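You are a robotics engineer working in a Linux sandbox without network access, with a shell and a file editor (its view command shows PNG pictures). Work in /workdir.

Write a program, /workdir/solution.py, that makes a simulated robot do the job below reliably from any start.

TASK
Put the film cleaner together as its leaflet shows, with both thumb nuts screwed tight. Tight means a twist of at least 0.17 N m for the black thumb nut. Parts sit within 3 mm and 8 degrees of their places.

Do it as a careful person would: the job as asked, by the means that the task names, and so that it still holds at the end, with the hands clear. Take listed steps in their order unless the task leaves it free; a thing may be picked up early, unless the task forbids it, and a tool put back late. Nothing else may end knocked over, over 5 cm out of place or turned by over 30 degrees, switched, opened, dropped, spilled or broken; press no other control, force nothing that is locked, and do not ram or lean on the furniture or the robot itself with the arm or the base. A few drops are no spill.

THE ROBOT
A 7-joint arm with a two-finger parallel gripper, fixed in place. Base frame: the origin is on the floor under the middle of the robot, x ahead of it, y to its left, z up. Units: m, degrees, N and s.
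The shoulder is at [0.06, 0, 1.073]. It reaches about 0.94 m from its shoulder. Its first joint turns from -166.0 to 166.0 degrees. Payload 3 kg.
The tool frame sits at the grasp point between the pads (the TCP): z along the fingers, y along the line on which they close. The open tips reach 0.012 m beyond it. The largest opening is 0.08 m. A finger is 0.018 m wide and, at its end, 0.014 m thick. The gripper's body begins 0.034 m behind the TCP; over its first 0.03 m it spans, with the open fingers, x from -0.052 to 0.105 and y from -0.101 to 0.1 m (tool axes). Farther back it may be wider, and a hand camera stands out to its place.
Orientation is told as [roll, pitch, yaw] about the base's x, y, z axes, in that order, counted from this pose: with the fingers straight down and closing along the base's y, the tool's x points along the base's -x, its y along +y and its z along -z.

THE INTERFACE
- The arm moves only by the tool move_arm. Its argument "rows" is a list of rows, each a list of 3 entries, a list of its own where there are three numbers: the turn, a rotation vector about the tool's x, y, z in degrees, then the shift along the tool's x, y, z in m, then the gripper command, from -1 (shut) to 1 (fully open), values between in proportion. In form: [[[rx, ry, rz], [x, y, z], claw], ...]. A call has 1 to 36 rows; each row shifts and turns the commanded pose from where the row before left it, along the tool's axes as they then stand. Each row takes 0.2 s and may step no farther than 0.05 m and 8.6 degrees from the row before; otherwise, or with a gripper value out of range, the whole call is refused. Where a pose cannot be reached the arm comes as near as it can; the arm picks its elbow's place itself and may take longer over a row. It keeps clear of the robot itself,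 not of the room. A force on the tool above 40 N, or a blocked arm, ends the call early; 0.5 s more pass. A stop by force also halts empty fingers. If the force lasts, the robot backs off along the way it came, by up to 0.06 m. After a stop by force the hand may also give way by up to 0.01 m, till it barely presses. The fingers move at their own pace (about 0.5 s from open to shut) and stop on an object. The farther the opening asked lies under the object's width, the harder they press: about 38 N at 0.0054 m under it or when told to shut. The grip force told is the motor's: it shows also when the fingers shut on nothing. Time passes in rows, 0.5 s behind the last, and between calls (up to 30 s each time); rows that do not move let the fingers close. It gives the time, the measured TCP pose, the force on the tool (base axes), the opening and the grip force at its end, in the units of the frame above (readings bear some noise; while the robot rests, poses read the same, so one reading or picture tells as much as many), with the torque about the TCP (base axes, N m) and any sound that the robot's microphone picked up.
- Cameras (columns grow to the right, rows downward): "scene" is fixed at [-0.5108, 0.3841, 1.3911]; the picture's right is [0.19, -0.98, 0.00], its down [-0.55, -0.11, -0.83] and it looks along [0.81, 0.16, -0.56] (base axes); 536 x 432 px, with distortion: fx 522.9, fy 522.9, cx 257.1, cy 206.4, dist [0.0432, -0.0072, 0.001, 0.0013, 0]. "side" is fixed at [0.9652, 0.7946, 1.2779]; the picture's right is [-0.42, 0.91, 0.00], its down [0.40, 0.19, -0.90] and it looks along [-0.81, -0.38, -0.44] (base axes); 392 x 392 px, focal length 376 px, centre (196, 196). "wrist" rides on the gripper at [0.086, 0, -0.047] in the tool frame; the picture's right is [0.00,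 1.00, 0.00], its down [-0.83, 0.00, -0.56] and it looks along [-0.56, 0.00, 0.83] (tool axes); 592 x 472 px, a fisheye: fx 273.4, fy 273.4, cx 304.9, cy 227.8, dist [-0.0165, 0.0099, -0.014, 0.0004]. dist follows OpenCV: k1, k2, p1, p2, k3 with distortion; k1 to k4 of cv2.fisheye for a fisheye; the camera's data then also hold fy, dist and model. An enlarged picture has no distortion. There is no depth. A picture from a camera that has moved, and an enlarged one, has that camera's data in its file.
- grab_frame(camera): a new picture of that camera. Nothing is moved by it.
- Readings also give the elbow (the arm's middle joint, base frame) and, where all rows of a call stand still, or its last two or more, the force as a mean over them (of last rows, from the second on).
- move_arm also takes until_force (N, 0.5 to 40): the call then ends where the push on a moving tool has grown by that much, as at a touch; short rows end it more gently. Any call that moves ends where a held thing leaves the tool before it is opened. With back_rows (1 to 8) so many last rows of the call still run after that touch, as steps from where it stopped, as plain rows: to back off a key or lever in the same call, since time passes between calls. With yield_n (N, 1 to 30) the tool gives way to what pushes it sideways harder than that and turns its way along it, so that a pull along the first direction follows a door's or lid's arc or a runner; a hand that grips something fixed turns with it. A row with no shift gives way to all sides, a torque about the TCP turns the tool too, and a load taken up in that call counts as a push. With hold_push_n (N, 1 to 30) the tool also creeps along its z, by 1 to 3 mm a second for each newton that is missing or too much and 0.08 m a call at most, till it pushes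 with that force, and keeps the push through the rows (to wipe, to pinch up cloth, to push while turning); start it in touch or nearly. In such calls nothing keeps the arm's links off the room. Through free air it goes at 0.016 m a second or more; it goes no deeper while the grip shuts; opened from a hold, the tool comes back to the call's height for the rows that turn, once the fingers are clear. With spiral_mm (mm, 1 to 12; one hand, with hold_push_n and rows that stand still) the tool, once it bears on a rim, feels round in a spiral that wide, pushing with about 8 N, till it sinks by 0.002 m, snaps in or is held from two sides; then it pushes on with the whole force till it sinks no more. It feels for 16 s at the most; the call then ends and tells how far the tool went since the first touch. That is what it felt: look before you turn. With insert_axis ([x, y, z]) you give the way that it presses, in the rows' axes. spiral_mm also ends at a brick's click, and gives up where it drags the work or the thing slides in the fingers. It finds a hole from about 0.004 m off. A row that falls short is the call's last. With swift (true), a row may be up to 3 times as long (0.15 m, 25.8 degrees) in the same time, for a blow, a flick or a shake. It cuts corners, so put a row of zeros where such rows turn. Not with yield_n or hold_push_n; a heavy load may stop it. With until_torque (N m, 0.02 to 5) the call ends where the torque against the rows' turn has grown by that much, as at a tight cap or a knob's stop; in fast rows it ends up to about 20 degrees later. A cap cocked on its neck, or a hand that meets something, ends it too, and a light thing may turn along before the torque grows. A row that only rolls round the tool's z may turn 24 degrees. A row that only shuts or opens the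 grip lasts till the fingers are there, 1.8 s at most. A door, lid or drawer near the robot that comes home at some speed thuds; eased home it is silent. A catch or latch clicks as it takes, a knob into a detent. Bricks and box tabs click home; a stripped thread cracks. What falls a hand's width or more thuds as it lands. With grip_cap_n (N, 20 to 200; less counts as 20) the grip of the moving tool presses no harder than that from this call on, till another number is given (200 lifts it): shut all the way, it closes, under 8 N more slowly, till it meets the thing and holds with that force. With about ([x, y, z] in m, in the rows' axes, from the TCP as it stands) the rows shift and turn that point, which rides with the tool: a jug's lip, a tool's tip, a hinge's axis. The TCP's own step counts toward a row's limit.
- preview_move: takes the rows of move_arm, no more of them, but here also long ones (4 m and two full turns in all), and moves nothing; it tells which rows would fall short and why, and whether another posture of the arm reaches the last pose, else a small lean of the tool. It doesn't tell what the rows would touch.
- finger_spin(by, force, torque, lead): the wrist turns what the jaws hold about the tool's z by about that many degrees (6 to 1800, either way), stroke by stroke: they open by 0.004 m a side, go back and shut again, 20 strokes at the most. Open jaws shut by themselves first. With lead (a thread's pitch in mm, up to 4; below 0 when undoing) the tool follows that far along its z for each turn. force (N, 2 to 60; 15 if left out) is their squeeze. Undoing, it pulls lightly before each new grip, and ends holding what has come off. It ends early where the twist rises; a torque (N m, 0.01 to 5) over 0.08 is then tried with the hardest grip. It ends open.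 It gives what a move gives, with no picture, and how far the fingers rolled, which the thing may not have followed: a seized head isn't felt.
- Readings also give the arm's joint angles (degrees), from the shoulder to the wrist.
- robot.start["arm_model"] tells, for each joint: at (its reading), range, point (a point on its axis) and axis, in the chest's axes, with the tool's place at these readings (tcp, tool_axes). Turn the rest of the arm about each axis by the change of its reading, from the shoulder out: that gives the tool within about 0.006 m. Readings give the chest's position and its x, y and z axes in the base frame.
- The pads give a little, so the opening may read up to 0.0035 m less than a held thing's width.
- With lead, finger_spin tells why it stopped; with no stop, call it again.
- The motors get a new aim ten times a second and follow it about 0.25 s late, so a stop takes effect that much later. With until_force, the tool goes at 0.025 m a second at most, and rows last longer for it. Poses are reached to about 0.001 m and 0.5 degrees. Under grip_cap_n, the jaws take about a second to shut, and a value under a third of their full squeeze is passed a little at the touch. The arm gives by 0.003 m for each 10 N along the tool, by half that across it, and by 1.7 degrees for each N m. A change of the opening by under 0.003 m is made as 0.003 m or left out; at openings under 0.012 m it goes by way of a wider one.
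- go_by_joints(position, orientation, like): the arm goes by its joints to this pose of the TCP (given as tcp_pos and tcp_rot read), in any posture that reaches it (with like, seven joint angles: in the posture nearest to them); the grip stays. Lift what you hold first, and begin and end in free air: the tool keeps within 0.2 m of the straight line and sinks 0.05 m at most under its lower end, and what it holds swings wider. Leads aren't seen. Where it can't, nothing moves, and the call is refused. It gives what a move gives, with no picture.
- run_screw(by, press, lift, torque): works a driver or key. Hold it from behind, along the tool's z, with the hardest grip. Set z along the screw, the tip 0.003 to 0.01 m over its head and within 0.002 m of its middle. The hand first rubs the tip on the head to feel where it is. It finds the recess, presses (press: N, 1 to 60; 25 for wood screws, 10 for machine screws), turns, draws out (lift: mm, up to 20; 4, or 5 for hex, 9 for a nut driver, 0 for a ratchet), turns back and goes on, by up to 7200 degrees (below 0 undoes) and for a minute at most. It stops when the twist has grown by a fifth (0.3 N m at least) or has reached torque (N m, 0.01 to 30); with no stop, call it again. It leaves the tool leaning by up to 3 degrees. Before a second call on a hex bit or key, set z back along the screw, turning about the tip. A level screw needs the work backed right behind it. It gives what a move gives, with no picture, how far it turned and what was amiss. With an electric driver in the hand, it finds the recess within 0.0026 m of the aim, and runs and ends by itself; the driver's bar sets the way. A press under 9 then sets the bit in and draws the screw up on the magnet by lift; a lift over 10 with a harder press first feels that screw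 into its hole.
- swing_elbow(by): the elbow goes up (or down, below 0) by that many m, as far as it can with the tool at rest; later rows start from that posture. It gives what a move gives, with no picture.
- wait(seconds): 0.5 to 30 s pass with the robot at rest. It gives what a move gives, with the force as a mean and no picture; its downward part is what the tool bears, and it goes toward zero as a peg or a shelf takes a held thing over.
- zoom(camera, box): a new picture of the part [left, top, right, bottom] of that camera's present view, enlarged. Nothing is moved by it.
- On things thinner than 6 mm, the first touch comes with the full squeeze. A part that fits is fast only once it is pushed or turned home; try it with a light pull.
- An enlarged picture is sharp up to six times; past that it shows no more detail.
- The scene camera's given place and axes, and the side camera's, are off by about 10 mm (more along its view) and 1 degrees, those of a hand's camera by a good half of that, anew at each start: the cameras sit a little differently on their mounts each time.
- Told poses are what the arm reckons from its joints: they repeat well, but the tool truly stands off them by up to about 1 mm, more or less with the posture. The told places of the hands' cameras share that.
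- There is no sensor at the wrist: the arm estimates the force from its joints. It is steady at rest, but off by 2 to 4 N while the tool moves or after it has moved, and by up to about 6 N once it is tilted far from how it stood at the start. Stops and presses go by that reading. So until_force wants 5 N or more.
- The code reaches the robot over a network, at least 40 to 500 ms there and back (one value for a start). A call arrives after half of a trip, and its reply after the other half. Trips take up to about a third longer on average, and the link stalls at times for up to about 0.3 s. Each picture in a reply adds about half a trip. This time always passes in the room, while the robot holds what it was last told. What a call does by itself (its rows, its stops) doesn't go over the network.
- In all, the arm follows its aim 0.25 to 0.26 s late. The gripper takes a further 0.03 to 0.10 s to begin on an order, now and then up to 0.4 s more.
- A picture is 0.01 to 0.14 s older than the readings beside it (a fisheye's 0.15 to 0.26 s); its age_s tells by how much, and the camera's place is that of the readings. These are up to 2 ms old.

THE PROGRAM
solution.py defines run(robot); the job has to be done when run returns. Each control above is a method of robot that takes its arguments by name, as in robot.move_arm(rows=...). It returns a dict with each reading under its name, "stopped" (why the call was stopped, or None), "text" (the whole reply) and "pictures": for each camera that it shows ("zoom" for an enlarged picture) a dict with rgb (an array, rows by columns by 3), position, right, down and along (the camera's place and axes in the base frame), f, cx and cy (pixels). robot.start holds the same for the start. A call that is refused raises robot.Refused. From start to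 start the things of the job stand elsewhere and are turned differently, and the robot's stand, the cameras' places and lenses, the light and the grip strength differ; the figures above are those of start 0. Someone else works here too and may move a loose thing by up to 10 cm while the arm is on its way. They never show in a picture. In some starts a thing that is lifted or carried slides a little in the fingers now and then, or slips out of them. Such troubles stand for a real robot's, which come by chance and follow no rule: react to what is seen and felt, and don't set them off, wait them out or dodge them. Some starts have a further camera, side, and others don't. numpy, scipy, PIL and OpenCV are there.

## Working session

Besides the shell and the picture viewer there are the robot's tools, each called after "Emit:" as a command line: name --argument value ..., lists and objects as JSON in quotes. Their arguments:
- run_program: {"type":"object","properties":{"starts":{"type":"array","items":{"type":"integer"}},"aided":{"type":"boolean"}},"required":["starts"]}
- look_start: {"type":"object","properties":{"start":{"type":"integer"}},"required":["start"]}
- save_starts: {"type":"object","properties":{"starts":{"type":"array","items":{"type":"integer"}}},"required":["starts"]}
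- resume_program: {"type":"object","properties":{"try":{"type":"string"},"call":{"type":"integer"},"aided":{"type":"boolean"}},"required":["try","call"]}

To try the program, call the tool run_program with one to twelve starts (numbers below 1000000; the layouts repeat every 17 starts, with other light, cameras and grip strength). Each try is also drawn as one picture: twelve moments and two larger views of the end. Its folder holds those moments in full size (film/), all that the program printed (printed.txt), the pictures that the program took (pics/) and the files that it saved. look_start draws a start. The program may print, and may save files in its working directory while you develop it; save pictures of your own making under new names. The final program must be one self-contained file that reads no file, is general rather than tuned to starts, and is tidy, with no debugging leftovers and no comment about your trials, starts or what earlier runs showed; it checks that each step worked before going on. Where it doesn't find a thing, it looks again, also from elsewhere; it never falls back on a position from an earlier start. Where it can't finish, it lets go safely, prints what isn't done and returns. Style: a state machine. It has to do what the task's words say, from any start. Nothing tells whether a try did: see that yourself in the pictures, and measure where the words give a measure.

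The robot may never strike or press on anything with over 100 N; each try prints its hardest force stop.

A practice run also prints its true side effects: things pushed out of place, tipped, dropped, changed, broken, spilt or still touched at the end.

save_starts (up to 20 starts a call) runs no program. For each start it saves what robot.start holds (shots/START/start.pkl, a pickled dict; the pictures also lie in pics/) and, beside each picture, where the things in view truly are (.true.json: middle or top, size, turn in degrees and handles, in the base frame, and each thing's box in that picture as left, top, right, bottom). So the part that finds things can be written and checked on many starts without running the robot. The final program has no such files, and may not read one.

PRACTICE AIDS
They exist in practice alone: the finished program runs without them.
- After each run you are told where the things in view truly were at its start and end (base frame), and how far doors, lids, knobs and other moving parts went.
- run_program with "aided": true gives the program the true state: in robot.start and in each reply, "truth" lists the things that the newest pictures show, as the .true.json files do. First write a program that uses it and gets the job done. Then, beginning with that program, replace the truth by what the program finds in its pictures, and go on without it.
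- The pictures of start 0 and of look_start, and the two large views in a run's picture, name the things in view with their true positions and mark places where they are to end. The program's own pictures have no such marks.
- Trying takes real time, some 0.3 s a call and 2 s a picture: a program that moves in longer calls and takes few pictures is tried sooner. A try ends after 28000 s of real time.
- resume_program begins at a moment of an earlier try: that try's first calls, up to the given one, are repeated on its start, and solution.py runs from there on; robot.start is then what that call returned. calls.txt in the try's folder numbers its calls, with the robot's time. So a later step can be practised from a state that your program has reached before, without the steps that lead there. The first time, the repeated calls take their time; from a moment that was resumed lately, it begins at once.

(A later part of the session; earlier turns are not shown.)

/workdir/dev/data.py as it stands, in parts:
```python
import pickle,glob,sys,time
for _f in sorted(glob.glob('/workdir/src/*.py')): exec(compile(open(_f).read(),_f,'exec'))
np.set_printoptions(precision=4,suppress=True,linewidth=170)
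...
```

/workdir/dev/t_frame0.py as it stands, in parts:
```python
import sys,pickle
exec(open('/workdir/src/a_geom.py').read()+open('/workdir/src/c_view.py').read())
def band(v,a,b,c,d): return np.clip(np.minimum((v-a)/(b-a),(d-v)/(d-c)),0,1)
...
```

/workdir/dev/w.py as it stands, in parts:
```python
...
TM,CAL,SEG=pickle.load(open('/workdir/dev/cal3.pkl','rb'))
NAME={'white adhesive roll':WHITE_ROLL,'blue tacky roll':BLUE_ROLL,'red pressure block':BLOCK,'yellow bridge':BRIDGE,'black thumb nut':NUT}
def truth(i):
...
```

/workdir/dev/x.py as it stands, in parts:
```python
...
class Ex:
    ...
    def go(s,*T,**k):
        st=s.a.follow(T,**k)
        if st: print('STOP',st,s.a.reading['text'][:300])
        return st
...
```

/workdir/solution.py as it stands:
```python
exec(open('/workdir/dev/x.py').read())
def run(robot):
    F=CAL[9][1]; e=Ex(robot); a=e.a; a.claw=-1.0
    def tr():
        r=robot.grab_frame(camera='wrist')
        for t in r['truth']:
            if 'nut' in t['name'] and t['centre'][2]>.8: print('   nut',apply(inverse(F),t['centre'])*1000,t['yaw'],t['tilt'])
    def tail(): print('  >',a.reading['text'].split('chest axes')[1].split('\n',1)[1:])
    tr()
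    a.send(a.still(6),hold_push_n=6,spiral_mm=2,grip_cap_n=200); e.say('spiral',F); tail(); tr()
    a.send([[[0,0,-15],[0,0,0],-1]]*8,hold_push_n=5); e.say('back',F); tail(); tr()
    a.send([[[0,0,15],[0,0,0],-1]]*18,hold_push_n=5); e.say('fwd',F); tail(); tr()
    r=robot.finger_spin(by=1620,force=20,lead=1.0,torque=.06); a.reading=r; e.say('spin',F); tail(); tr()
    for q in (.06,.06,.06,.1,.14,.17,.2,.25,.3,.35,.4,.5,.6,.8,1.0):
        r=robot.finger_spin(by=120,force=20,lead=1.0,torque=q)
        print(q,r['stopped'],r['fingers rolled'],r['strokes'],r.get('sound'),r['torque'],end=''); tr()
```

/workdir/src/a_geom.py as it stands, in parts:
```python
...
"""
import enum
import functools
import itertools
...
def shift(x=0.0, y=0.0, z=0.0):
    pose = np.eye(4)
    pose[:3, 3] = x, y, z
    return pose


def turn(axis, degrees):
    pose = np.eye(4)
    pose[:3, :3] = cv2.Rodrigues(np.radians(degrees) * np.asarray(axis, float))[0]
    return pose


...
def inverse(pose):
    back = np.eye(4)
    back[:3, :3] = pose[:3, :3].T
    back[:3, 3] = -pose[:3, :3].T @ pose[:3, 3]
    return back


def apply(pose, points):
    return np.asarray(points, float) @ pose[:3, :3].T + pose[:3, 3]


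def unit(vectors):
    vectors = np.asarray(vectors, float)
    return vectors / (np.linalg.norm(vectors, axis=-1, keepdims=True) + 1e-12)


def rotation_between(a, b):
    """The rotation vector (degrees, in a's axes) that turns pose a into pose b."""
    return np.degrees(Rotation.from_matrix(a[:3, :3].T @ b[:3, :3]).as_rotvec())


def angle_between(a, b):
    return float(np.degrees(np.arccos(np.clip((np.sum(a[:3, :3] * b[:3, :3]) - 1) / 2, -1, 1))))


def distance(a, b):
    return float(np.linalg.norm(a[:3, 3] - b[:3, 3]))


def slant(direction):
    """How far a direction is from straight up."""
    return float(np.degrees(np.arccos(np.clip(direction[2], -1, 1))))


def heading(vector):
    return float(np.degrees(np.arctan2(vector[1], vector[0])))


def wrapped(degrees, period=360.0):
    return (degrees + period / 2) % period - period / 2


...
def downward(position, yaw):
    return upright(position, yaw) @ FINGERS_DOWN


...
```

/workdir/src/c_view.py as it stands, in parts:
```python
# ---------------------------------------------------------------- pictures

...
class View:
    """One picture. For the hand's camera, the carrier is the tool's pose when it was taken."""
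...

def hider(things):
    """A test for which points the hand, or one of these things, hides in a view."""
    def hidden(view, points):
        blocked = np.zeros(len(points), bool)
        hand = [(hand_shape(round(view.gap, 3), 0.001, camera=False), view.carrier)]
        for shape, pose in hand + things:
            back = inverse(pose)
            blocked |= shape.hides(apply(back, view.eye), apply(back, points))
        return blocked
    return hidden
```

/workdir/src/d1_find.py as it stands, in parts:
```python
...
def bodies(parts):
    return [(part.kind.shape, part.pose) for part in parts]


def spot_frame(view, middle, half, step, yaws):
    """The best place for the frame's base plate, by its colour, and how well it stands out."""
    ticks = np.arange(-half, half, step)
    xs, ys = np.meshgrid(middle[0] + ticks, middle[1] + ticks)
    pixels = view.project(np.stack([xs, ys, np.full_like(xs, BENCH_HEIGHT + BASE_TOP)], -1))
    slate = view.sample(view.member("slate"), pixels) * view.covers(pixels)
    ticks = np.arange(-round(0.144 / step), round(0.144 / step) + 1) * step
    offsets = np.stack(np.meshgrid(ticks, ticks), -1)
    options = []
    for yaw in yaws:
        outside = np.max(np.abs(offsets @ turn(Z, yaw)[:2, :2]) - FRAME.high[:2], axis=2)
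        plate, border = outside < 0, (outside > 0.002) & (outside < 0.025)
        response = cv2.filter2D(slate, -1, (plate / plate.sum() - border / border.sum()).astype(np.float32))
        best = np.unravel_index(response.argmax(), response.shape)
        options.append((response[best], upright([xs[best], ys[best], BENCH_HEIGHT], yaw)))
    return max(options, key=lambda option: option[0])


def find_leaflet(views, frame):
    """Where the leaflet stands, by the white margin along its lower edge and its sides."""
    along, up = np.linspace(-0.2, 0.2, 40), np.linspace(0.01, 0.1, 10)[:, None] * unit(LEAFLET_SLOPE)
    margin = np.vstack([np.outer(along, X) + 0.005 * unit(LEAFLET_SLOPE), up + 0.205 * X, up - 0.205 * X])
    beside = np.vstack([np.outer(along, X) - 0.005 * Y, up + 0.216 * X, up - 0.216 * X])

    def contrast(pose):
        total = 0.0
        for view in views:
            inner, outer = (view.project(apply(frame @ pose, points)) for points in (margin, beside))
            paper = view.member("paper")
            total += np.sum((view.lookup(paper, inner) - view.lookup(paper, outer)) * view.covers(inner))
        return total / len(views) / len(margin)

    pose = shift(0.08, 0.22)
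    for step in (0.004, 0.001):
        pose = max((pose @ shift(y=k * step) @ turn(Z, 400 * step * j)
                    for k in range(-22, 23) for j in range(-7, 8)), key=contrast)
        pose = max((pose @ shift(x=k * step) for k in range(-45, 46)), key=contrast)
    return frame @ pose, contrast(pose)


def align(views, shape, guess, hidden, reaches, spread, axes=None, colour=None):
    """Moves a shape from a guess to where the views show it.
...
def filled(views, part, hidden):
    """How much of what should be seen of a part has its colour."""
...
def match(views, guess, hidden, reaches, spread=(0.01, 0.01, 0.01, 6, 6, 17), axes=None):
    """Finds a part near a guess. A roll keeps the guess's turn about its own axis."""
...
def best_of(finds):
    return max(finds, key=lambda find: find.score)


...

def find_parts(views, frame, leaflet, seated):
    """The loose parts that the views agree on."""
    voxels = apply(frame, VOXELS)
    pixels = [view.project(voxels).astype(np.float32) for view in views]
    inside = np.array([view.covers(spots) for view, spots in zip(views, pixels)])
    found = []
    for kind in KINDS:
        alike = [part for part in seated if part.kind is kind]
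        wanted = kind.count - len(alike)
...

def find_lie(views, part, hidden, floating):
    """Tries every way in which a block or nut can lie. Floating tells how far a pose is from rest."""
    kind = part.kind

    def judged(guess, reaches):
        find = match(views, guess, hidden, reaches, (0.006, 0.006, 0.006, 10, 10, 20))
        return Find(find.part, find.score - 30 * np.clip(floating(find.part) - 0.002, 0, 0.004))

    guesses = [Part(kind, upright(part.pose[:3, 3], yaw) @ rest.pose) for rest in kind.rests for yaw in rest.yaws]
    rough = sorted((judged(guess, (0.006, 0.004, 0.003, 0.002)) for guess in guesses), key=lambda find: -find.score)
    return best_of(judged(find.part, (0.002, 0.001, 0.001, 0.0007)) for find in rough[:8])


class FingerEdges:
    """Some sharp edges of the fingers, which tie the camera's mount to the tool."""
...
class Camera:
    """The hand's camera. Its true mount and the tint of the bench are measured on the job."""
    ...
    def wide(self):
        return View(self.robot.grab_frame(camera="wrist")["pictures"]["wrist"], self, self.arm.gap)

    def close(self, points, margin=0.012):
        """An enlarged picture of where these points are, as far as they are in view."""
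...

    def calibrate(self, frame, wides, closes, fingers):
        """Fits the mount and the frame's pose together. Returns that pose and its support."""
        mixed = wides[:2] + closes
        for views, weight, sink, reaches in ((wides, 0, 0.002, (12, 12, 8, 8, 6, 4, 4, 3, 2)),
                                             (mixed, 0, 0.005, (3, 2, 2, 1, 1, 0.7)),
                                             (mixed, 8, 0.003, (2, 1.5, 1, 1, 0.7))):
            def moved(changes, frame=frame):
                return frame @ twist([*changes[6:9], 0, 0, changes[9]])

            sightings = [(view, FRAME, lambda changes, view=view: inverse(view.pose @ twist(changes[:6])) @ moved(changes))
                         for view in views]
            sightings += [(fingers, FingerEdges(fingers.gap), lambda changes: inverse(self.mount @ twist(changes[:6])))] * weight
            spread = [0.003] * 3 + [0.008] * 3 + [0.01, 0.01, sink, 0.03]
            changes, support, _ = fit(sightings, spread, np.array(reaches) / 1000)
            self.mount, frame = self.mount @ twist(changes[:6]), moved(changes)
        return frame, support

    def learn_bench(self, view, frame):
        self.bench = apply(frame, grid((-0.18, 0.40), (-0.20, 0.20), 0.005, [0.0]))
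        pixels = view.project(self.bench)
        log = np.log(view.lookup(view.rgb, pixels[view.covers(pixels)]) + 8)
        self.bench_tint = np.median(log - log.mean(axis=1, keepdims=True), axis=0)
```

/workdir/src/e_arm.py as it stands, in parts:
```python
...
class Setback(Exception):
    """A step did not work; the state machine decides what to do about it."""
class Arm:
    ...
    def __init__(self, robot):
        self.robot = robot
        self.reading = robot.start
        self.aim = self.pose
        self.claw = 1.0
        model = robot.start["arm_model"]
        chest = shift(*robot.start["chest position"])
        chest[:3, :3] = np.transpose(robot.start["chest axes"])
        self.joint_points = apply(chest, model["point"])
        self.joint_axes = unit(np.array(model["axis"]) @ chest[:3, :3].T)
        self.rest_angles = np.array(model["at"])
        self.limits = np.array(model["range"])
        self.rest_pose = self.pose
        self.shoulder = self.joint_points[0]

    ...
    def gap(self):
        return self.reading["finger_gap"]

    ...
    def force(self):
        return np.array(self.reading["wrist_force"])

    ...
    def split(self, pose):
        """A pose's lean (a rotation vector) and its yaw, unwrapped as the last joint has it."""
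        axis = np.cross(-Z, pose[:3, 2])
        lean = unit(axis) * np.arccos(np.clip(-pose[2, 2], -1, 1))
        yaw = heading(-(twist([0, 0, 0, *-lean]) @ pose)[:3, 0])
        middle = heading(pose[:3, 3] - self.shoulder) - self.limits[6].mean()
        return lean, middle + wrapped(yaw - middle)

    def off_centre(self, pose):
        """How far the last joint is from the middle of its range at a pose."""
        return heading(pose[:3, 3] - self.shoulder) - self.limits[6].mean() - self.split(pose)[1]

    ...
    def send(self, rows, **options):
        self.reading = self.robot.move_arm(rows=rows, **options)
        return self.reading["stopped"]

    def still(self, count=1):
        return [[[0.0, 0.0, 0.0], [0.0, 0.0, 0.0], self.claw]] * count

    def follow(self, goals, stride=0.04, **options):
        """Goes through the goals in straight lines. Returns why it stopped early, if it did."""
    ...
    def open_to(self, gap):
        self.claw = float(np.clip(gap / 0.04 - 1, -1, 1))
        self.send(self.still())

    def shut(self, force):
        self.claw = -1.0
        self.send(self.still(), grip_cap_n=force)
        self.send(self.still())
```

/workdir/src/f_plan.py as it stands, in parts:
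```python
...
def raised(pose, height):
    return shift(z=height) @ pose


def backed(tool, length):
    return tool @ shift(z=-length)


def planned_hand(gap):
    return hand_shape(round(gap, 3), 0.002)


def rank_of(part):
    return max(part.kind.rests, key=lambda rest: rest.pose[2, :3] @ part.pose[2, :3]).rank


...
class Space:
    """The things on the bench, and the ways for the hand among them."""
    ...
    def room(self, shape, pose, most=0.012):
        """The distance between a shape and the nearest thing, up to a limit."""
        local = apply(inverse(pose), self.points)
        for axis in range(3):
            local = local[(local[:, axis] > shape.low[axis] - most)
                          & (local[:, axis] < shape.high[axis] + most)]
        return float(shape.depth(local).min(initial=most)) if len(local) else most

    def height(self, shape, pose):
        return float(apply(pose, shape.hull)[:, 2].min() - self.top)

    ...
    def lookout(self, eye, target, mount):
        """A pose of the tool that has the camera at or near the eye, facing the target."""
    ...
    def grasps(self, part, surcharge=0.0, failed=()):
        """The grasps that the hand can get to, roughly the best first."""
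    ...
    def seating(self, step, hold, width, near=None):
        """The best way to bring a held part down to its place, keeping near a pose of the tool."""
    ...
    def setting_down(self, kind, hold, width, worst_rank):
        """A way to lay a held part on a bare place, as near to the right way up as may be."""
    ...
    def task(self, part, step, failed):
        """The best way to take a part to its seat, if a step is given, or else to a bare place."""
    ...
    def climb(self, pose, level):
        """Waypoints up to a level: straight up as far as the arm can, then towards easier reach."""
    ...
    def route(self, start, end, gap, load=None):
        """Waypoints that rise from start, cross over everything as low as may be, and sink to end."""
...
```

```bash
cd /workdir && cat > src/g_job.py <<'EOF'


# ---------------------------------------------------------------- the job

class State(enum.Enum):
    FIND_FRAME = enum.auto()
    CALIBRATE = enum.auto()
    SURVEY = enum.auto()
    PLAN = enum.auto()
    EXAMINE = enum.auto()
    APPROACH = enum.auto()
    GRIP = enum.auto()
    SET_DOWN = enum.auto()
    SEAT = enum.auto()
    START_THREAD = enum.auto()
    TIGHTEN = enum.auto()
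    CHECK_SEAT = enum.auto()
    RECOVER = enum.auto()
    FINAL_CHECK = enum.auto()
    GIVE_UP = enum.auto()
    END = enum.auto()


FULL_SQUEEZE = 200
TWIST = 0.25
MOST_SETBACKS, MOST_PLANS = 14, 20

# Where the camera goes to look over the bench, and what it faces there (x and y on the frame).
LOOKOUTS = [((-0.06, -0.12), (-0.02, 0.0)), ((0.30, -0.12), (0.28, -0.04)),
            ((0.29, 0.13), (0.30, 0.13)), ((0.0, 0.13), (0.02, 0.10))]
MORE_LOOKOUTS = [((-0.16, 0.05), (-0.05, 0.04)), ((0.12, 0.0), (0.10, 0.04)), ((0.10, -0.20), (0.06, -0.05)),
                 ((0.40, 0.05), (0.34, 0.15)), ((0.16, 0.20), (0.10, 0.10))]


class Job:
    """The state machine. Each state is the method of its name, and returns the next state."""

    def __init__(self, robot):
        self.robot, self.arm = robot, Arm(robot)
        self.camera = Camera(robot, self.arm)
        self.frame = self.leaflet = None
        self.seated, self.loose, self.examined = [], [], []
        self.task = None        # what is being picked up, and how
        self.held = None        # the part in the fingers, posed in the tool's frame
        self.target = None      # the part to examine, or the nut to tighten
        self.offered = False    # whether a part may have reached its seat since the last check
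        self.tight = False      # whether the present nut has stopped the wrist's twist
        self.failed = []        # poses of the tool at which a grasp went wrong
        self.setbacks = self.plans = self.fumbles = 0
        self.dice = np.random.default_rng(0)

    def run(self):
        state = State.FIND_FRAME
        while state is not State.END:
            try:
                state = getattr(self, state.name.lower())()
            except (Setback, self.robot.Refused) as trouble:
                print(f"{state.name.lower().replace('_', ' ')}: {trouble}")
                self.setbacks += 1
                state = State.RECOVER if self.setbacks <= MOST_SETBACKS else State.GIVE_UP

    # ------------------------------------------------------------ helpers

    @property
    def step(self):
        return STEPS[len(self.seated)]

    def others(self, part=None):
        return self.seated + [other for other in self.loose if other is not part]

    def fixtures(self):
        fixed = [(shape, self.frame) for shape in (FRAME, FITTINGS, NEIGHBOURS)]
        return fixed + [(LEAFLET, self.frame @ shift(0.08, 0.2) if self.leaflet is None else self.leaflet)]

    def space(self, without=None):
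        return Space(self.arm, self.frame, self.fixtures() + bodies(self.others(without)))

    def hidden(self, without=None):
        return hider(self.fixtures() + bodies(self.others(without)))

    def travel(self, goal):
        gap = self.arm.gap if self.held else max(self.arm.gap, 0.04 * (1 + self.arm.claw))
        self.arm.go(*self.space().route(self.arm.aim, goal, gap, self.held), stride=0.03 if self.held else 0.04)

    def look_from(self, eye, target):
        """Brings the camera near the eye. Returns whether there is a way to."""
        pose = self.space().lookout(eye, target, self.camera.mount)
        if pose is not None:
            self.travel(pose)
        return pose is not None

    def look_around(self, points, hidden, count=2):
        """Enlarged pictures of some points from different sides."""
        target, space, options = points.mean(axis=0), self.space(), []
        turned = self.dice.uniform(0, 45) if self.setbacks else 0.0
        for azimuth in np.arange(0, 360, 45) + turned:
            eye = target + self.frame[:3, :3] @ turn(Z, azimuth)[:3, 0] * 0.2
            eye[2] = max(space.top + 0.24, target[2] + 0.16)
            pose = space.lookout(eye, target, self.camera.mount)
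            if pose is not None:
                seen = 1 - hidden(Sight(pose, self.camera.mount, self.arm.gap), points).mean()
                options.append((seen - 0.2 * distance(pose, self.arm.aim), pose, unit(apply(pose, self.camera.mount[:3, 3]) - target)))
        views, sides = [], []
        while options and len(views) < count:
            best = max(options, key=lambda option: option[0] - sum(max(0.0, option[2] @ side - 0.5) for side in sides))
            options = [option for option in options if option is not best]
            self.travel(best[1])
            views.append(self.camera.close(points))
            sides.append(best[2])
        if not views:
            raise Setback("there is no place to look from")
        return views

    def replace(self, part, better):
        self.loose = [better if other is part else other for other in self.loose]

    def holding(self):
        return self.arm.claw == -1 and self.arm.gap > 0.003

    def see_held(self, extra=()):
        """Measures how the part sits in the fingers. Returns the picture."""
        if not self.holding():
            raise Setback("the fingers are empty")
        kind, tool = self.held.kind, self.arm.pose
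        guess = Part(kind, tool @ self.held.pose)
        view = self.camera.close(np.vstack([apply(guess.pose, kind.shape.hull), *extra]))
        hidden, reaches = self.hidden(), (0.003, 0.002, 0.001, 0.001, 0.0007)
        find = match([view], guess, hidden, reaches, (0.0006, 0.0004, 0.0004, 1, 1, 1), tool)
        slides = [shift(x, 0, z) @ turn(Y, pitch) for x in (-0.006, 0, 0.006) for z in (0, 0.005) for pitch in (-10, 0, 10)]
        if find.score < 0.6 or distance(find.part.pose, guess.pose) > 0.001 or angle_between(find.part.pose, guess.pose) > 2:
            slid = best_of(match([view], Part(kind, tool @ slide @ self.held.pose), hidden, (0.005, 0.004, *reaches),
                                 (0.004, 0.0005, 0.004, 2, 8, 2), tool) for slide in slides)
            find = slid if slid.score > find.score + 0.02 else find
        if find.score < 0.3:
            raise Setback(f"the {kind.name} is not seen in the fingers")
        self.held = Part(kind, inverse(tool) @ find.part.pose)
        return view

    def lower(self, goal, force):
        """Goes down till a goal or a touch. Returns how far above the goal it ended."""
        if self.arm.aim[2, 3] - goal[2, 3] > 0.006:
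            self.arm.follow([raised(goal, 0.005)], 0.005, until_force=force)
        if self.arm.aim[2, 3] - goal[2, 3] < 0.006:
            self.arm.follow([goal], 0.0015, until_force=force)
        if not self.holding():
            raise Setback("the part has left the fingers")
        return self.arm.pose[2, 3] - goal[2, 3]

    def let_go(self):
        self.held = None
        self.arm.open_to(self.task.grasp.width + RELEASE_PLAY)
        self.arm.send(self.arm.still())

    def withdraw(self):
        self.arm.go(backed(self.arm.aim, 0.02), stride=0.007)
        self.arm.go(backed(self.arm.aim, 0.03), stride=0.02)

    def off_seat(self, views, step, before):
        """The part at a step's seat, and how far (m) and how askew (degrees) it is from that seat."""
        frame, _, _ = align(views, FRAME, self.frame, hider(bodies(before + [Part(step.kind, self.frame @ step.pose)])),
                            (0.003, 0.002, 0.001, 0.001), (0.001, 0.001, 0.001, 0.1, 0.1, 0.2))
        seat, hidden = frame @ step.pose, hider([(FRAME, frame)] + bodies(before))
        guesses = [raised(seat, up) @ turn(Z, yaw) for up in (0.0, 0.005, 0.01)
                   for yaw in ((0, 15) if step.kind is NUT else (0,))]
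        find = best_of(match(views, Part(step.kind, pose), hidden, (0.004, 0.003, 0.002, 0.001, 0.001),
                             (0.003, 0.003, 0.004, 4, 4, 10 if step.kind is NUT else 4)) for pose in guesses)
        offset = inverse(seat) @ find.part.pose
        askew = slant(offset[:3, 2]) if step.kind is NUT else angle_between(offset, np.eye(4))
        return find, offset[:3, 3], askew

    # ------------------------------------------------------------ finding out what is where

    def find_frame(self):
        if self.setbacks:
            yaw = self.arm.split(self.arm.rest_pose)[1] + self.dice.uniform(-45, 45)
            self.arm.go(downward(self.arm.rest_pose[:3, 3] + self.dice.uniform(-0.1, 0.1, 3) * [1, 1, 0], yaw))
        views = [View(self.robot.grab_frame(camera=name)["pictures"][name]) for name in self.robot.start["pictures"]]
        scores, places = zip(*(spot_frame(view, (0, 0), 0.9, 0.004, range(0, 180, 6)) for view in views))
        agreed = [sum(score * (distance(place, other) < 0.07) for score, other in zip(scores, places)) + own
                  for own, place in zip(scores, places)]
        frame = places[int(np.argmax(agreed))]
        if max(scores) < 0.15:
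            raise Setback("the frame is not in sight")
        self.frame = frame @ turn(Z, 180 if apply(inverse(frame), self.arm.shoulder)[1] > 0 else 0)
        return State.CALIBRATE

    def calibrate(self):
        self.arm.open_to(0.08)
        wides, closes = [], []
        for eye, target in (((0.0, -0.10, 0.36), (0.0, -0.02, 0.0)), ((0.15, 0.02, 0.33), (0.12, 0.04, 0.0))):
            if not self.look_from(apply(self.frame, eye), apply(self.frame, target)):
                raise Setback("there is no place to look from")
            wides.append(self.camera.wide())
            if len(wides) == 1:
                yaws = heading(self.frame[:3, 0]) + np.arange(-12, 12.1, 1.5)
                score, self.frame = spot_frame(wides[0], self.frame[:2, 3], 0.25, 0.002, yaws)
                if score < 0.2:
                    raise Setback("the frame is not where it seemed to be")
        for yaw in (180, 90, 0):
            self.travel(self.frame @ downward([0.0, 0.0, 0.22], yaw))
            wides.append(self.camera.wide())
            closes.append(self.camera.close(apply(self.frame, FRAME.hull)))
        self.arm.open_to(0.04)
        fingers = self.camera.close(apply(self.arm.pose, FingerEdges(0.04).points))
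        self.arm.open_to(0.08)
        frame, support = self.camera.calibrate(self.frame, wides, closes, fingers)
        if support < 0.3:
            self.camera.mount = self.camera.told_mount
            raise Setback("the pictures of the frame do not agree")
        self.frame = frame
        self.camera.learn_bench(wides[0], frame)
        return State.SURVEY

    def survey(self):
        self.arm.open_to(0.08)
        views = []
        for lookouts in (LOOKOUTS, MORE_LOOKOUTS):
            for eye, target in lookouts:
                eye = np.r_[eye + self.dice.uniform(-0.03, 0.03, 2) * bool(self.setbacks), 0.33]
                if self.look_from(apply(self.frame, eye), apply(self.frame, [*target, 0.0])):
                    views.append(self.camera.wide())
            if self.leaflet is None:
                leaflet, contrast = find_leaflet(views, self.frame)
                if contrast < 0.15:
                    raise Setback("the leaflet is not in sight")
                self.leaflet = leaflet
            self.loose, self.examined = find_parts(views, self.frame, self.leaflet, self.seated), []
            if len(self.loose) + len(self.seated) == len(STEPS):
                break
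        if not any(part.kind is self.step.kind for part in self.loose):
            raise Setback(f"no {self.step.kind.name} is in sight")
        return State.PLAN

    def in_the_way(self, part):
        """Whether a loose part blocks the present step, or would be shut in by it."""
        step = Part(self.step.kind, self.frame @ self.step.pose)
        x, y, z = apply(inverse(self.frame), part.pose[:3, 3])
        if abs(x) > 0.22 or abs(y) > 0.17:
            return False
        alone = Space(self.arm, self.frame, bodies([part]))
        if z > 0.05 or any(alone.room(step.kind.shape, raised(step.pose, up)) < 0.003 for up in (0.0, 0.015, 0.03)):
            return True
        if step.kind in SMALL:
            return False
        spaces = (Space(self.arm, self.frame, self.fixtures() + bodies(self.seated + more)) for more in ([step], []))
        costs = (min((grasp.cost for grasp in itertools.islice(space.grasps(part), 3)), default=99) for space in spaces)
        later = next(costs)
        return later > 4 and later > next(costs) + 2.5

    def topmost(self, part):
        """The part itself or, if it is covered, the loose part that lies on it."""
        for other in self.others(part)[len(self.seated):]:
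            alone = Space(self.arm, self.frame, bodies([other]))
            if other.pose[2, 3] > part.pose[2, 3] and \
                    any(alone.room(part.kind.shape, raised(part.pose, up)) < -0.0025 for up in (0.006, 0.011, 0.018, 0.028)):
                return self.topmost(other)
        return part

    def plan(self):
        self.plans += 1
        if self.plans > MOST_PLANS:
            return State.GIVE_UP
        blockers = [part for part in self.loose if self.in_the_way(part)]
        wanted = [part for part in self.loose if part.kind is self.step.kind]
        neighbours = [part for part in self.loose if any(distance(part.pose, other.pose) < 0.13 for other in blockers or wanted)]
        for choices in (blockers, wanted, neighbours):
            tasks = []
            for part in map(self.topmost, choices):
                if part.kind in SMALL and not any(part is other for other in self.examined):
                    self.target, self.plans = part, self.plans - 1
                    return State.EXAMINE
                seats = part.kind is self.step.kind and (choices is not blockers or len(blockers) == 1 and part is blockers[0])
                tasks.append(self.space(part).task(part, self.step if seats else None, self.failed))
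            if any(tasks):
                self.task = min(filter(None, tasks), key=lambda task: task.cost)
                return State.APPROACH
        raise Setback(f"there is no way to take the {self.step.kind.name}")

    def examine(self):
        part, hidden = self.target, self.hidden(self.target)
        views = self.look_around(apply(part.pose, part.kind.core), hidden)
        find = find_lie(views, part, hidden, self.space(part).floating)
        if find.score < 0.35:
            raise Setback(f"the {part.kind.name} is not where it was")
        self.replace(part, find.part)
        self.examined.append(find.part)
        return State.PLAN

    # ------------------------------------------------------------ moving a part

    def approach(self):
        part, grasp = self.task.part, self.task.grasp
        self.arm.open_to(grasp.gap)
        self.travel(backed(part.pose @ grasp.hold, FIRST_LOOK))
        hidden, views, found = self.hidden(part), [], part
        for back in (FIRST_LOOK, LAST_LOOK):
            self.arm.go(backed(found.pose @ grasp.hold, back), stride=0.02)
            views.append(self.camera.close(apply(found.pose, part.kind.shape.hull)))
            find = match(views, part, hidden, (0.006, 0.004, 0.003, 0.002, 0.001, 0.001, 0.0007),
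                         (0.003, 0.003, 0.001, 1.5, 1.5, 4))
            found = find.part
            if min(find.score, filled(views[-1:], found, hidden)) < 0.35 or distance(found.pose, part.pose) > 0.012:
                raise Setback(f"the {part.kind.name} is not where it was")
        self.replace(part, found)
        self.task = self.task._replace(part=found)
        return State.GRIP

    def grip(self):
        part, grasp = self.task.part, self.task.grasp
        tool = part.pose @ grasp.hold
        tool = raised(tool, max(0.0, 0.001 - self.space().height(planned_hand(grasp.gap), tool)))
        self.failed.append(tool)
        if self.arm.follow([tool], 0.005, until_force=9) and distance(self.arm.pose, tool) > 0.002:
            raise Setback(f"the hand met something on its way to the {part.kind.name}")
        self.arm.shut(FULL_SQUEEZE)
        if not -0.0045 < self.arm.gap - grasp.width < 0.002:
            raise Setback(f"the fingers did not close on the {part.kind.name}")
        self.loose = self.others(part)[len(self.seated):]
        self.held, self.fumbles = Part(part.kind, inverse(grasp.hold)), 0
        self.held = Part(part.kind, shift(*(inverse(self.arm.pose) @ part.pose)[:3, 3] * [1, 0, 1]) @ shift(*-self.held.pose[:3, 3] * [1, 0, 1]) @ self.held.pose)
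        try:
            self.see_held()
        except Setback:
            self.held = None
            raise
        self.arm.go(raised(self.arm.aim, 0.025), stride=0.005, until_force=15)
        self.failed.pop()
        return State.SEAT if self.task.seats else State.SET_DOWN

    def set_down(self):
        kind, width = self.held.kind, self.task.grasp.width
        placing = self.space().setting_down(kind, inverse(self.held.pose), width, 9)
        if placing is None:
            raise Setback(f"there is no place to lay the {kind.name}")
        self.travel(raised(placing.pose, placing.entry) @ inverse(self.held.pose))
        with contextlib.suppress(Setback):
            self.see_held()
        tool = placing.pose @ inverse(self.held.pose)
        tool = raised(tool, max(-0.0005, -self.space().height(planned_hand(width), tool)))
        self.arm.go(raised(tool, placing.entry), stride=0.01)
        self.lower(tool, 6)
        self.let_go()
        self.loose.append(Part(kind, placing.pose))
        self.withdraw()
        return State.SURVEY

    def seat(self):
        step, width, near = self.step, self.task.grasp.width, None
        seat = apply(self.frame @ step.pose, step.kind.shape.hull)
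        self.offered = True
        for attempt in range(4):
            placing = self.space().seating(step, inverse(self.held.pose), width, near)
            if placing is None:
                return State.SET_DOWN
            near = raised(placing.pose, placing.entry) @ inverse(self.held.pose)
            self.travel(raised(near, 0.008)) if attempt == 0 else self.arm.go(raised(near, 0.004), stride=0.01)
            before = self.held.pose
            view = self.see_held([seat])
            if distance(before, self.held.pose) > 0.003 or angle_between(before, self.held.pose) > 4:
                continue
            load = Part(step.kind, self.arm.pose @ self.held.pose)
            frame, _, _ = align([view], FRAME, self.frame, hider(bodies(self.others() + [load])),
                                (0.002, 0.0015, 0.001, 0.0007), (0.0006, 0.0006, 0.0003, 0.02, 0.02, 0.05))
            tool = frame @ inverse(self.frame) @ placing.pose @ inverse(self.held.pose)
            self.arm.go(raised(tool, placing.entry), stride=0.005)
            if step.kind is NUT:
                self.lower(raised(tool, 0.005), 5)
                return State.START_THREAD
            if self.lower(raised(tool, -0.0003), 12) < 0.0035:
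                self.let_go()
                self.withdraw()
                return State.CHECK_SEAT
            self.arm.go(raised(tool, placing.entry), stride=0.006)
        raise Setback(f"the {step.kind.name} does not go in")

    def start_thread(self):
        """Feels the nut onto its stud, turns it back till it lies true, and gives it a first turn."""
        arm, seat = self.arm, self.frame @ self.step.pose
        arm.send(arm.still(6), hold_push_n=6, spiral_mm=2)
        arm.aim = arm.pose
        if not self.holding():
            raise Setback("the nut has left the fingers")
        offset = apply(inverse(seat), (arm.pose @ self.held.pose)[:3, 3])
        if offset[2] > 0.0085 or np.hypot(*offset[:2]) > 0.004:
            arm.go(raised(arm.aim, 0.02), stride=0.005)
            raise Setback("the nut did not find its stud")
        about = [*self.held.pose[:2, 3], 0.0]
        for degrees, count in ((-7.5, 16), (7.5, 34)):
            arm.send([[[0.0, 0.0, degrees], [0.0, 0.0, 0.0], -1.0]] * count, hold_push_n=5, about=about)
        arm.aim = arm.pose
        self.target = Part(NUT, arm.pose @ self.held.pose)
        self.let_go()
        arm.aim = arm.pose
        return State.TIGHTEN

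    def tighten(self):
        arm, nut = self.arm, self.target
        seat = self.frame @ self.step.pose
        yaw = arm.split(arm.aim)[1] + arm.off_centre(arm.aim) + 50
        tool = downward(nut.pose[:3, 3] + 0.008 * Z, yaw + wrapped(heading(nut.pose[:3, 0]) + 15 - yaw, 30))
        if distance(arm.aim, tool) > 0.01:
            arm.open_to(0.036)
            self.travel(raised(tool, 0.025))
            arm.go(tool, stride=0.004, until_force=8)
        else:
            arm.open_to(0.036)
            arm.go(tool)
        stops = 0
        for _ in range(10):
            arm.reading = self.robot.finger_spin(by=360, force=20, torque=TWIST, lead=1.0)
            arm.aim, arm.claw = arm.pose, arm.gap / 0.04 - 1
            stops += "twist" in (arm.reading["stopped"] or "")
            sunk = tool[2, 3] - arm.pose[2, 3] - (nut.pose[2, 3] - seat[2, 3])
            if stops == 2 or sunk > 0.002 or "nothing" in (arm.reading["stopped"] or ""):
                break
        self.tight = stops > 0
        arm.open_to(0.036)
        self.withdraw()
        return State.CHECK_SEAT

    def check_seat(self):
        step = self.step
        self.arm.open_to(0.08)
        seat = Part(step.kind, self.frame @ step.pose)
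        views = self.look_around(apply(seat.pose, step.kind.core), self.hidden())
        find, offset, askew = self.off_seat(views, step, self.seated)
        self.offered = False
        if find.score > SURE and askew < 6 and np.hypot(*offset[:2]) < 0.0022:
            if abs(offset[2]) < 0.002 and (step.kind is not NUT or self.tight):
                self.seated.append(seat)
                self.setbacks, self.plans, self.failed, self.tight = 0, 0, [], False
                return State.SURVEY if len(self.seated) < len(STEPS) else State.FINAL_CHECK
            if step.kind is NUT and offset[2] < 0.008:
                self.target, self.setbacks, self.offered = find.part, self.setbacks + 1, True
                return State.TIGHTEN if self.setbacks <= MOST_SETBACKS else State.GIVE_UP
        print(f"check seat: the {step.kind.name} is not in its place")
        return State.SURVEY

    # ------------------------------------------------------------ setbacks and the end

    def recover(self):
        """Frees the hand, and finds the state to go on from."""
        if self.camera.bench is None:
            return State.FIND_FRAME
        if self.held and self.holding():
            self.fumbles += 1
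            self.arm.follow([raised(self.arm.aim, 0.015)], 0.005, until_force=15)
            if self.fumbles < 5:
                return State.SEAT if self.task.seats and self.fumbles < 2 else State.SET_DOWN
            self.arm.follow([raised(self.arm.aim, self.frame[2, 3] - self.arm.aim[2, 3])], 0.005, until_force=6)
        self.held = None
        if self.arm.claw == -1 and self.arm.gap > 0.003:
            self.arm.open_to(self.arm.gap + RELEASE_PLAY)
        self.arm.follow([backed(self.arm.aim, 0.05)], 0.01)
        self.travel(self.space().climb(self.arm.aim, self.frame[2, 3] + 0.22)[-1])
        return State.CHECK_SEAT if self.offered else State.SURVEY

    def final_check(self):
        views = self.look_around(apply(self.frame, FRAME.hull), hider([]), 3)
        for index, step in enumerate(STEPS):
            find, offset, askew = self.off_seat(views, step, self.seated[:index] + self.seated[index + 1:])
            if find.score < 0.25 or np.linalg.norm(offset) > 0.003 or askew > 8:
                print(f"Not confirmed at the last look: step {index + 1}, the {step.kind.name}.")
        print("The film cleaner is put together, and both thumb nuts are tight.")
        return State.END

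    def give_up(self):
        with contextlib.suppress(Setback, self.robot.Refused):
            if self.held and self.holding():
                self.arm.follow([raised(self.arm.aim, self.frame[2, 3] - self.arm.aim[2, 3])], 0.005, until_force=6)
            self.arm.open_to(min(0.08, self.arm.gap + RELEASE_PLAY))
            self.arm.follow([backed(self.arm.aim, 0.05), raised(backed(self.arm.aim, 0.05), 0.08)], 0.01)
        print("Not done: " + ", ".join(step.kind.name for step in STEPS[len(self.seated):]))
        return State.END


def run(robot):
    Job(robot).run()
EOF
python - <<'EOF'
s=open('/workdir/src/a_geom.py').read()
s=s.replace('import enum\n','import contextlib\nimport enum\n')
open('/workdir/src/a_geom.py','w').write(s)
s=open('/workdir/src/c_view.py').read()
s=s.replace('''def hider(things):''','''class Sight:
    """Where a picture would be taken from."""

    def __init__(self, tool, mount, gap):
        self.carrier, self.eye, self.gap = tool, apply(tool, mount[:3, 3]), gap


def hider(things):''')
open('/workdir/src/c_view.py','w').write(s)
EOF
cat > dev/hook.py <<'EOF'
# development wrapper: logs states, fits and truth; exec'd by solution.py
import glob,pickle,time,os,json
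for _f in sorted(glob.glob('/workdir/src/*.py')): exec(compile(open(_f).read(),_f,'exec'))
np.set_printoptions(precision=1,suppress=True,linewidth=200,floatmode='fixed')
NAME={'white adhesive roll':WHITE_ROLL,'blue tacky roll':BLUE_ROLL,'red pressure block':BLOCK,'yellow bridge':BRIDGE,'black thumb nut':NUT}
LOG=open('log.txt','w'); JOB=None; SNAP=[]
def log(*a): print(f'[{Spy.n:3d} {Spy.t:5.0f}]',*a,file=LOG,flush=True)
class Spy:
    n=0; t=0; truth=None
    def __init__(s,r): s._r=r; s.start=r.start; s.Refused=r.Refused
    def __getattr__(s,name):
        def call(**k):
            r=getattr(s._r,name)(**k); Spy.n+=1; Spy.t=r.get('t',Spy.t)
            if r.get('truth'): Spy.truth=r['truth']
            for p in (r.get('pictures') or {}).values(): p['n']=Spy.n
            if r.get('stopped') or r.get('sound') or name=='finger_spin': log('   >',name,{a:b for a,b in k.items() if a!='rows'},r.get('stopped'),r.get('sound'),r.get('fingers rolled',''),'F',r.get('wrist_force'),'gap',r.get('finger_gap'),'tcp',B(np.array(r['tcp_pos'])) if 'tcp_pos' in r else '')
            return r
        return call
def B(p): return apply(inverse(JOB.frame),p)*1000 if JOB.frame is not None else p
def P(T):
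    T=inverse(JOB.frame)@T; return f'{T[:3,3]*1000} yaw {heading(T[:3,0]):.1f} xz {90-slant(T[:3,0]):.1f} tilt {slant(T[:3,2]):.1f}'
def T(T_):
    T_=inverse(JOB.frame)@T_; return f'{T_[:3,3]*1000} z{T_[:3,2]*100} cam {heading(T_[:3,0]):.0f}'
def H(h): return f'{h[:3,3]*1000} rot {np.degrees(Rotation.from_matrix(h[:3,:3]).as_rotvec())}'
def tr(part):
    c=[t for t in Spy.truth or [] if NAME.get(t['name']) is part.kind]
    if not c: return ''
    t=min(c,key=lambda t:np.linalg.norm(np.array(t['centre'])-part.pose[:3,3]))
    return f"ERR {JOB.frame[:3,:3].T@(part.pose[:3,3]-t['centre'])*1000} dyaw {wrapped(heading(part.pose[:3,0])-t['yaw'],30 if part.kind is NUT else 180):.1f} ttilt {t['tilt']}"
_vi=View.__init__
def _v(s,picture,*a,**k): _vi(s,picture,*a,**k); s.n=picture.get('n',0)
View.__init__=_v
def snap(tag,views,parts,**k):
    SNAP.append(dict(tag=tag,n=Spy.n,views=[(v.n,v.gap) for v in views],parts=[(KINDS.index(p.kind),p.pose) for p in parts],frame=JOB.frame,leaflet=JOB.leaflet,
        mount=JOB.camera.mount,told=JOB.camera.told_mount,tint=JOB.camera.bench_tint,seated=len(JOB.seated),loose=[(KINDS.index(p.kind),p.pose) for p in JOB.loose],truth=Spy.truth,**k))
    pickle.dump(SNAP,open('snap.pkl','wb'))
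def wrap(owner,name,after):
    f=owner[name] if isinstance(owner,dict) else getattr(owner,name)
    def g(*a,**k):
        t0=time.process_time(); r=f(*a,**k); after(r,time.process_time()-t0,*a,**k); return r
    owner.__setitem__(name,g) if isinstance(owner,dict) else setattr(owner,name,g)
G=globals(); LAST=[]
wrap(G,'match',lambda r,dt,views,guess,*a,**k:(LAST.append((r,views,guess)),LAST.__delitem__(slice(0,-40))))
wrap(G,'spot_frame',lambda r,dt,*a:log(f'  spot {r[0]:.2f}',r[1][:2,3]*1000,round(heading(r[1][:3,0])),f'{dt:.1f}s'))
wrap(G,'find_leaflet',lambda r,dt,*a:log(f'  leaflet {r[1]:.2f}',P(r[0]),f'{dt:.1f}s'))
def _fp(r,dt,views,*a):
    log(f'  found {len(r)} in {len(views)} views {dt:.1f}s:',' | '.join(f'{p.kind.colour} {B(p.pose[:3,3]).round().astype(int)}' for p in r)); snap('survey',views,r)
wrap(G,'find_parts',_fp)
def _fl(r,dt,views,part,*a): log(f'  lie {r.score:.2f} rank {rank_of(r.part)}',P(r.part.pose),tr(r.part),f'{dt:.1f}s'); snap('lie',views,[r.part],guess=part.pose)
wrap(G,'find_lie',_fl)
wrap(Camera,'calibrate',lambda r,dt,s,*a:log(f'  calib {r[1]:.2f}',r[0][:3,3]*1000,f'{heading(r[0][:3,0]):.2f} mount',H(inverse(s.told_mount)@s.mount),'shoulder',apply(inverse(r[0]),s.arm.shoulder)*1000,f'{dt:.1f}s'))
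def _al(r,dt,views,shape,guess,*a,**k):
    if shape is FRAME: log(f'  frame {r[1]:.2f}',H(inverse(guess)@r[0]))
wrap(G,'align',_al)
_sh=Job.see_held
def _see(s,*a):
    b=s.held.pose; LAST.clear()
    try: return _sh(s,*a)
    finally:
        if LAST:
            p=Part(s.held.kind,s.arm.pose@s.held.pose); snap('held',LAST[0][1],[p],guess=s.arm.pose@b,tool=s.arm.pose)
            log(f'  held {LAST[0][0].score:.2f}/{max(l[0].score for l in LAST):.2f} n{len(LAST)} moved',(s.held.pose-b)[:3,3]*1000,'rot',b[:3,:3]@rotation_between(b,s.held.pose),'gap',s.arm.gap,tr(p))
Job.see_held=_see
def _os(r,dt,s,views,step,before): log(f'  seat {step.kind.colour} {r[0].score:.2f} off',r[1]*1000,f'askew {r[2]:.1f}',tr(r[0].part)); snap('seat',views,[r[0].part])
wrap(Job,'off_seat',_os)
wrap(Job,'lower',lambda r,dt,s,goal,f:log(f'  lowered, {r*1000:.1f} above; err',s.frame[:3,:3].T@(s.arm.pose-goal)[:3,3]*1000,rotation_between(goal,s.arm.pose),'F',s.frame[:3,:3].T@s.arm.force,T(goal)))
def state(name):
    f=getattr(Job,name)
    def g(s):
        log(name.upper(),len(s.seated)); t0=time.process_time(); LAST.clear()
        try: r=f(s)
        except Exception as e: log('  !!',repr(e)); raise
        finally:
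            if name=='approach' and LAST:
                for l in LAST: log(f'  near {l[0].score:.2f} moved',s.frame[:3,:3].T@(l[0].part.pose-l[2].pose)[:3,3]*1000,f'{angle_between(l[0].part.pose,l[2].pose):.1f}',tr(l[0].part))
                snap('near',LAST[-1][1],[LAST[-1][0].part],guess=LAST[-1][2].pose)
        if name=='plan' and r is State.APPROACH:
            t=s.task; log(f'  task {t.part.kind.colour} seats={t.seats} cost {t.cost:.1f} play {(t.grasp.gap-t.grasp.width)*1000:.0f} w {t.grasp.width*1000:.0f} hold',t.grasp.hold[:3,3]*1000,'tool',T(t.part.pose@t.grasp.hold),f'{time.process_time()-t0:.1f}s')
        return r
    setattr(Job,name,g)
for _s in State:
    if _s is not State.END: state(_s.name.lower())
def run(robot):
    global JOB
    JOB=Job(Spy(robot)); JOB.run(); log('END cpu',round(time.process_time()))
EOF
echo "exec(open('/workdir/dev/hook.py').read())" > solution.py
python -c "
import glob
for f in sorted(glob.glob('src/*.py')): exec(compile(open(f).read(),f,'exec'))
print('ok')"
```

```text
ok
```

Emit:
run_program --starts '[1]' --aided true

```text
start 1: the program ran to its end; ended at 780 s after 369 calls; force stops 0; side effects: none; picture: runs/015_start1/film.png
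truly, at the start (base frame, m): white adhesive roll middle [0.51, 0.451, 0.762], turned 0.0 degrees; blue tacky roll middle [0.569, 0.294, 0.751], turned 1.0 degrees; blue tacky roll middle [0.231, 0.546, 0.751], turned -37.0 degrees; white adhesive roll middle [0.398, 0.594, 0.753], turned -134.0 degrees; red pressure block middle [0.422, 0.504, 0.752], turned -171.0 degrees; red pressure block middle [0.651, 0.594, 0.752], turned 108.0 degrees; yellow bridge middle [0.234, 0.582, 0.744], turned 145.0 degrees; black thumb nut middle [0.513, 0.604, 0.747], turned -78.0 degrees; black thumb nut middle [0.414, 0.362, 0.747], turned 135.0 degrees
truly, at the end (base frame, m): white adhesive roll middle [0.301, 0.46, 0.77], turned 0.0 degrees; blue tacky roll middle [0.269, 0.323, 0.751], turned -45.0 degrees; blue tacky roll middle [0.231, 0.546, 0.751], turned -37.0 degrees; white adhesive roll middle [0.398, 0.594, 0.753], turned -134.0 degrees; red pressure block middle [0.422, 0.504, 0.752], turned -171.0 degrees; red pressure block middle [0.651, 0.594, 0.752], turned 108.0 degrees; yellow bridge middle [0.234, 0.582, 0.744], turned 145.0 degrees; black thumb nut middle [0.513, 0.604, 0.747], turned -78.0 degrees; black thumb nut middle [0.414, 0.362, 0.747], turned 135.0 degrees; purple blade fuse middle [0.065, 0.348, 0.755], turned 0.0 degrees; purple blade fuse middle [0.065, 0.314, 0.755], turned 0.0 degrees; purple blade fuse middle [0.065, 0.382, 0.755], turned 0.0 degrees; purple blade fuse middle [0.065, 0.416, 0.755], turned 0.0 degrees; green driver card middle [0.078, 0.471, 0.766], turned 0.0 degrees; green driver card middle [0.078, 0.505, 0.766], turned 0.0 degrees; blue pattern card middle [0.078, 0.539, 0.766], turned 0.0 degrees
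grip: the blue roll is not seen in the fingers
grip: the blue roll is not seen in the fingers
grip: the blue roll is not seen in the fingers
grip: the blue roll is not seen in the fingers
grip: the blue roll is not seen in the fingers
grip: the blue roll is not seen in the fingers
grip: the blue roll is not seen in the fingers
grip: the blue roll is not seen in the fingers
seat: the blue roll is not seen in the fingers
seat: the blue roll is not seen in the fingers
grip: the blue roll is not seen in the fingers
check seat: the blue roll is not in its place
grip: the blue roll is not seen in the fingers
grip: the blue roll is not seen in the fingers
grip: the blue roll is not seen in the fingers
grip: the blue roll is not seen in the fingers
Not done: blue roll, blue roll, white roll, pressure block, pressure block, bridge, thumb nut, thumb nut
```

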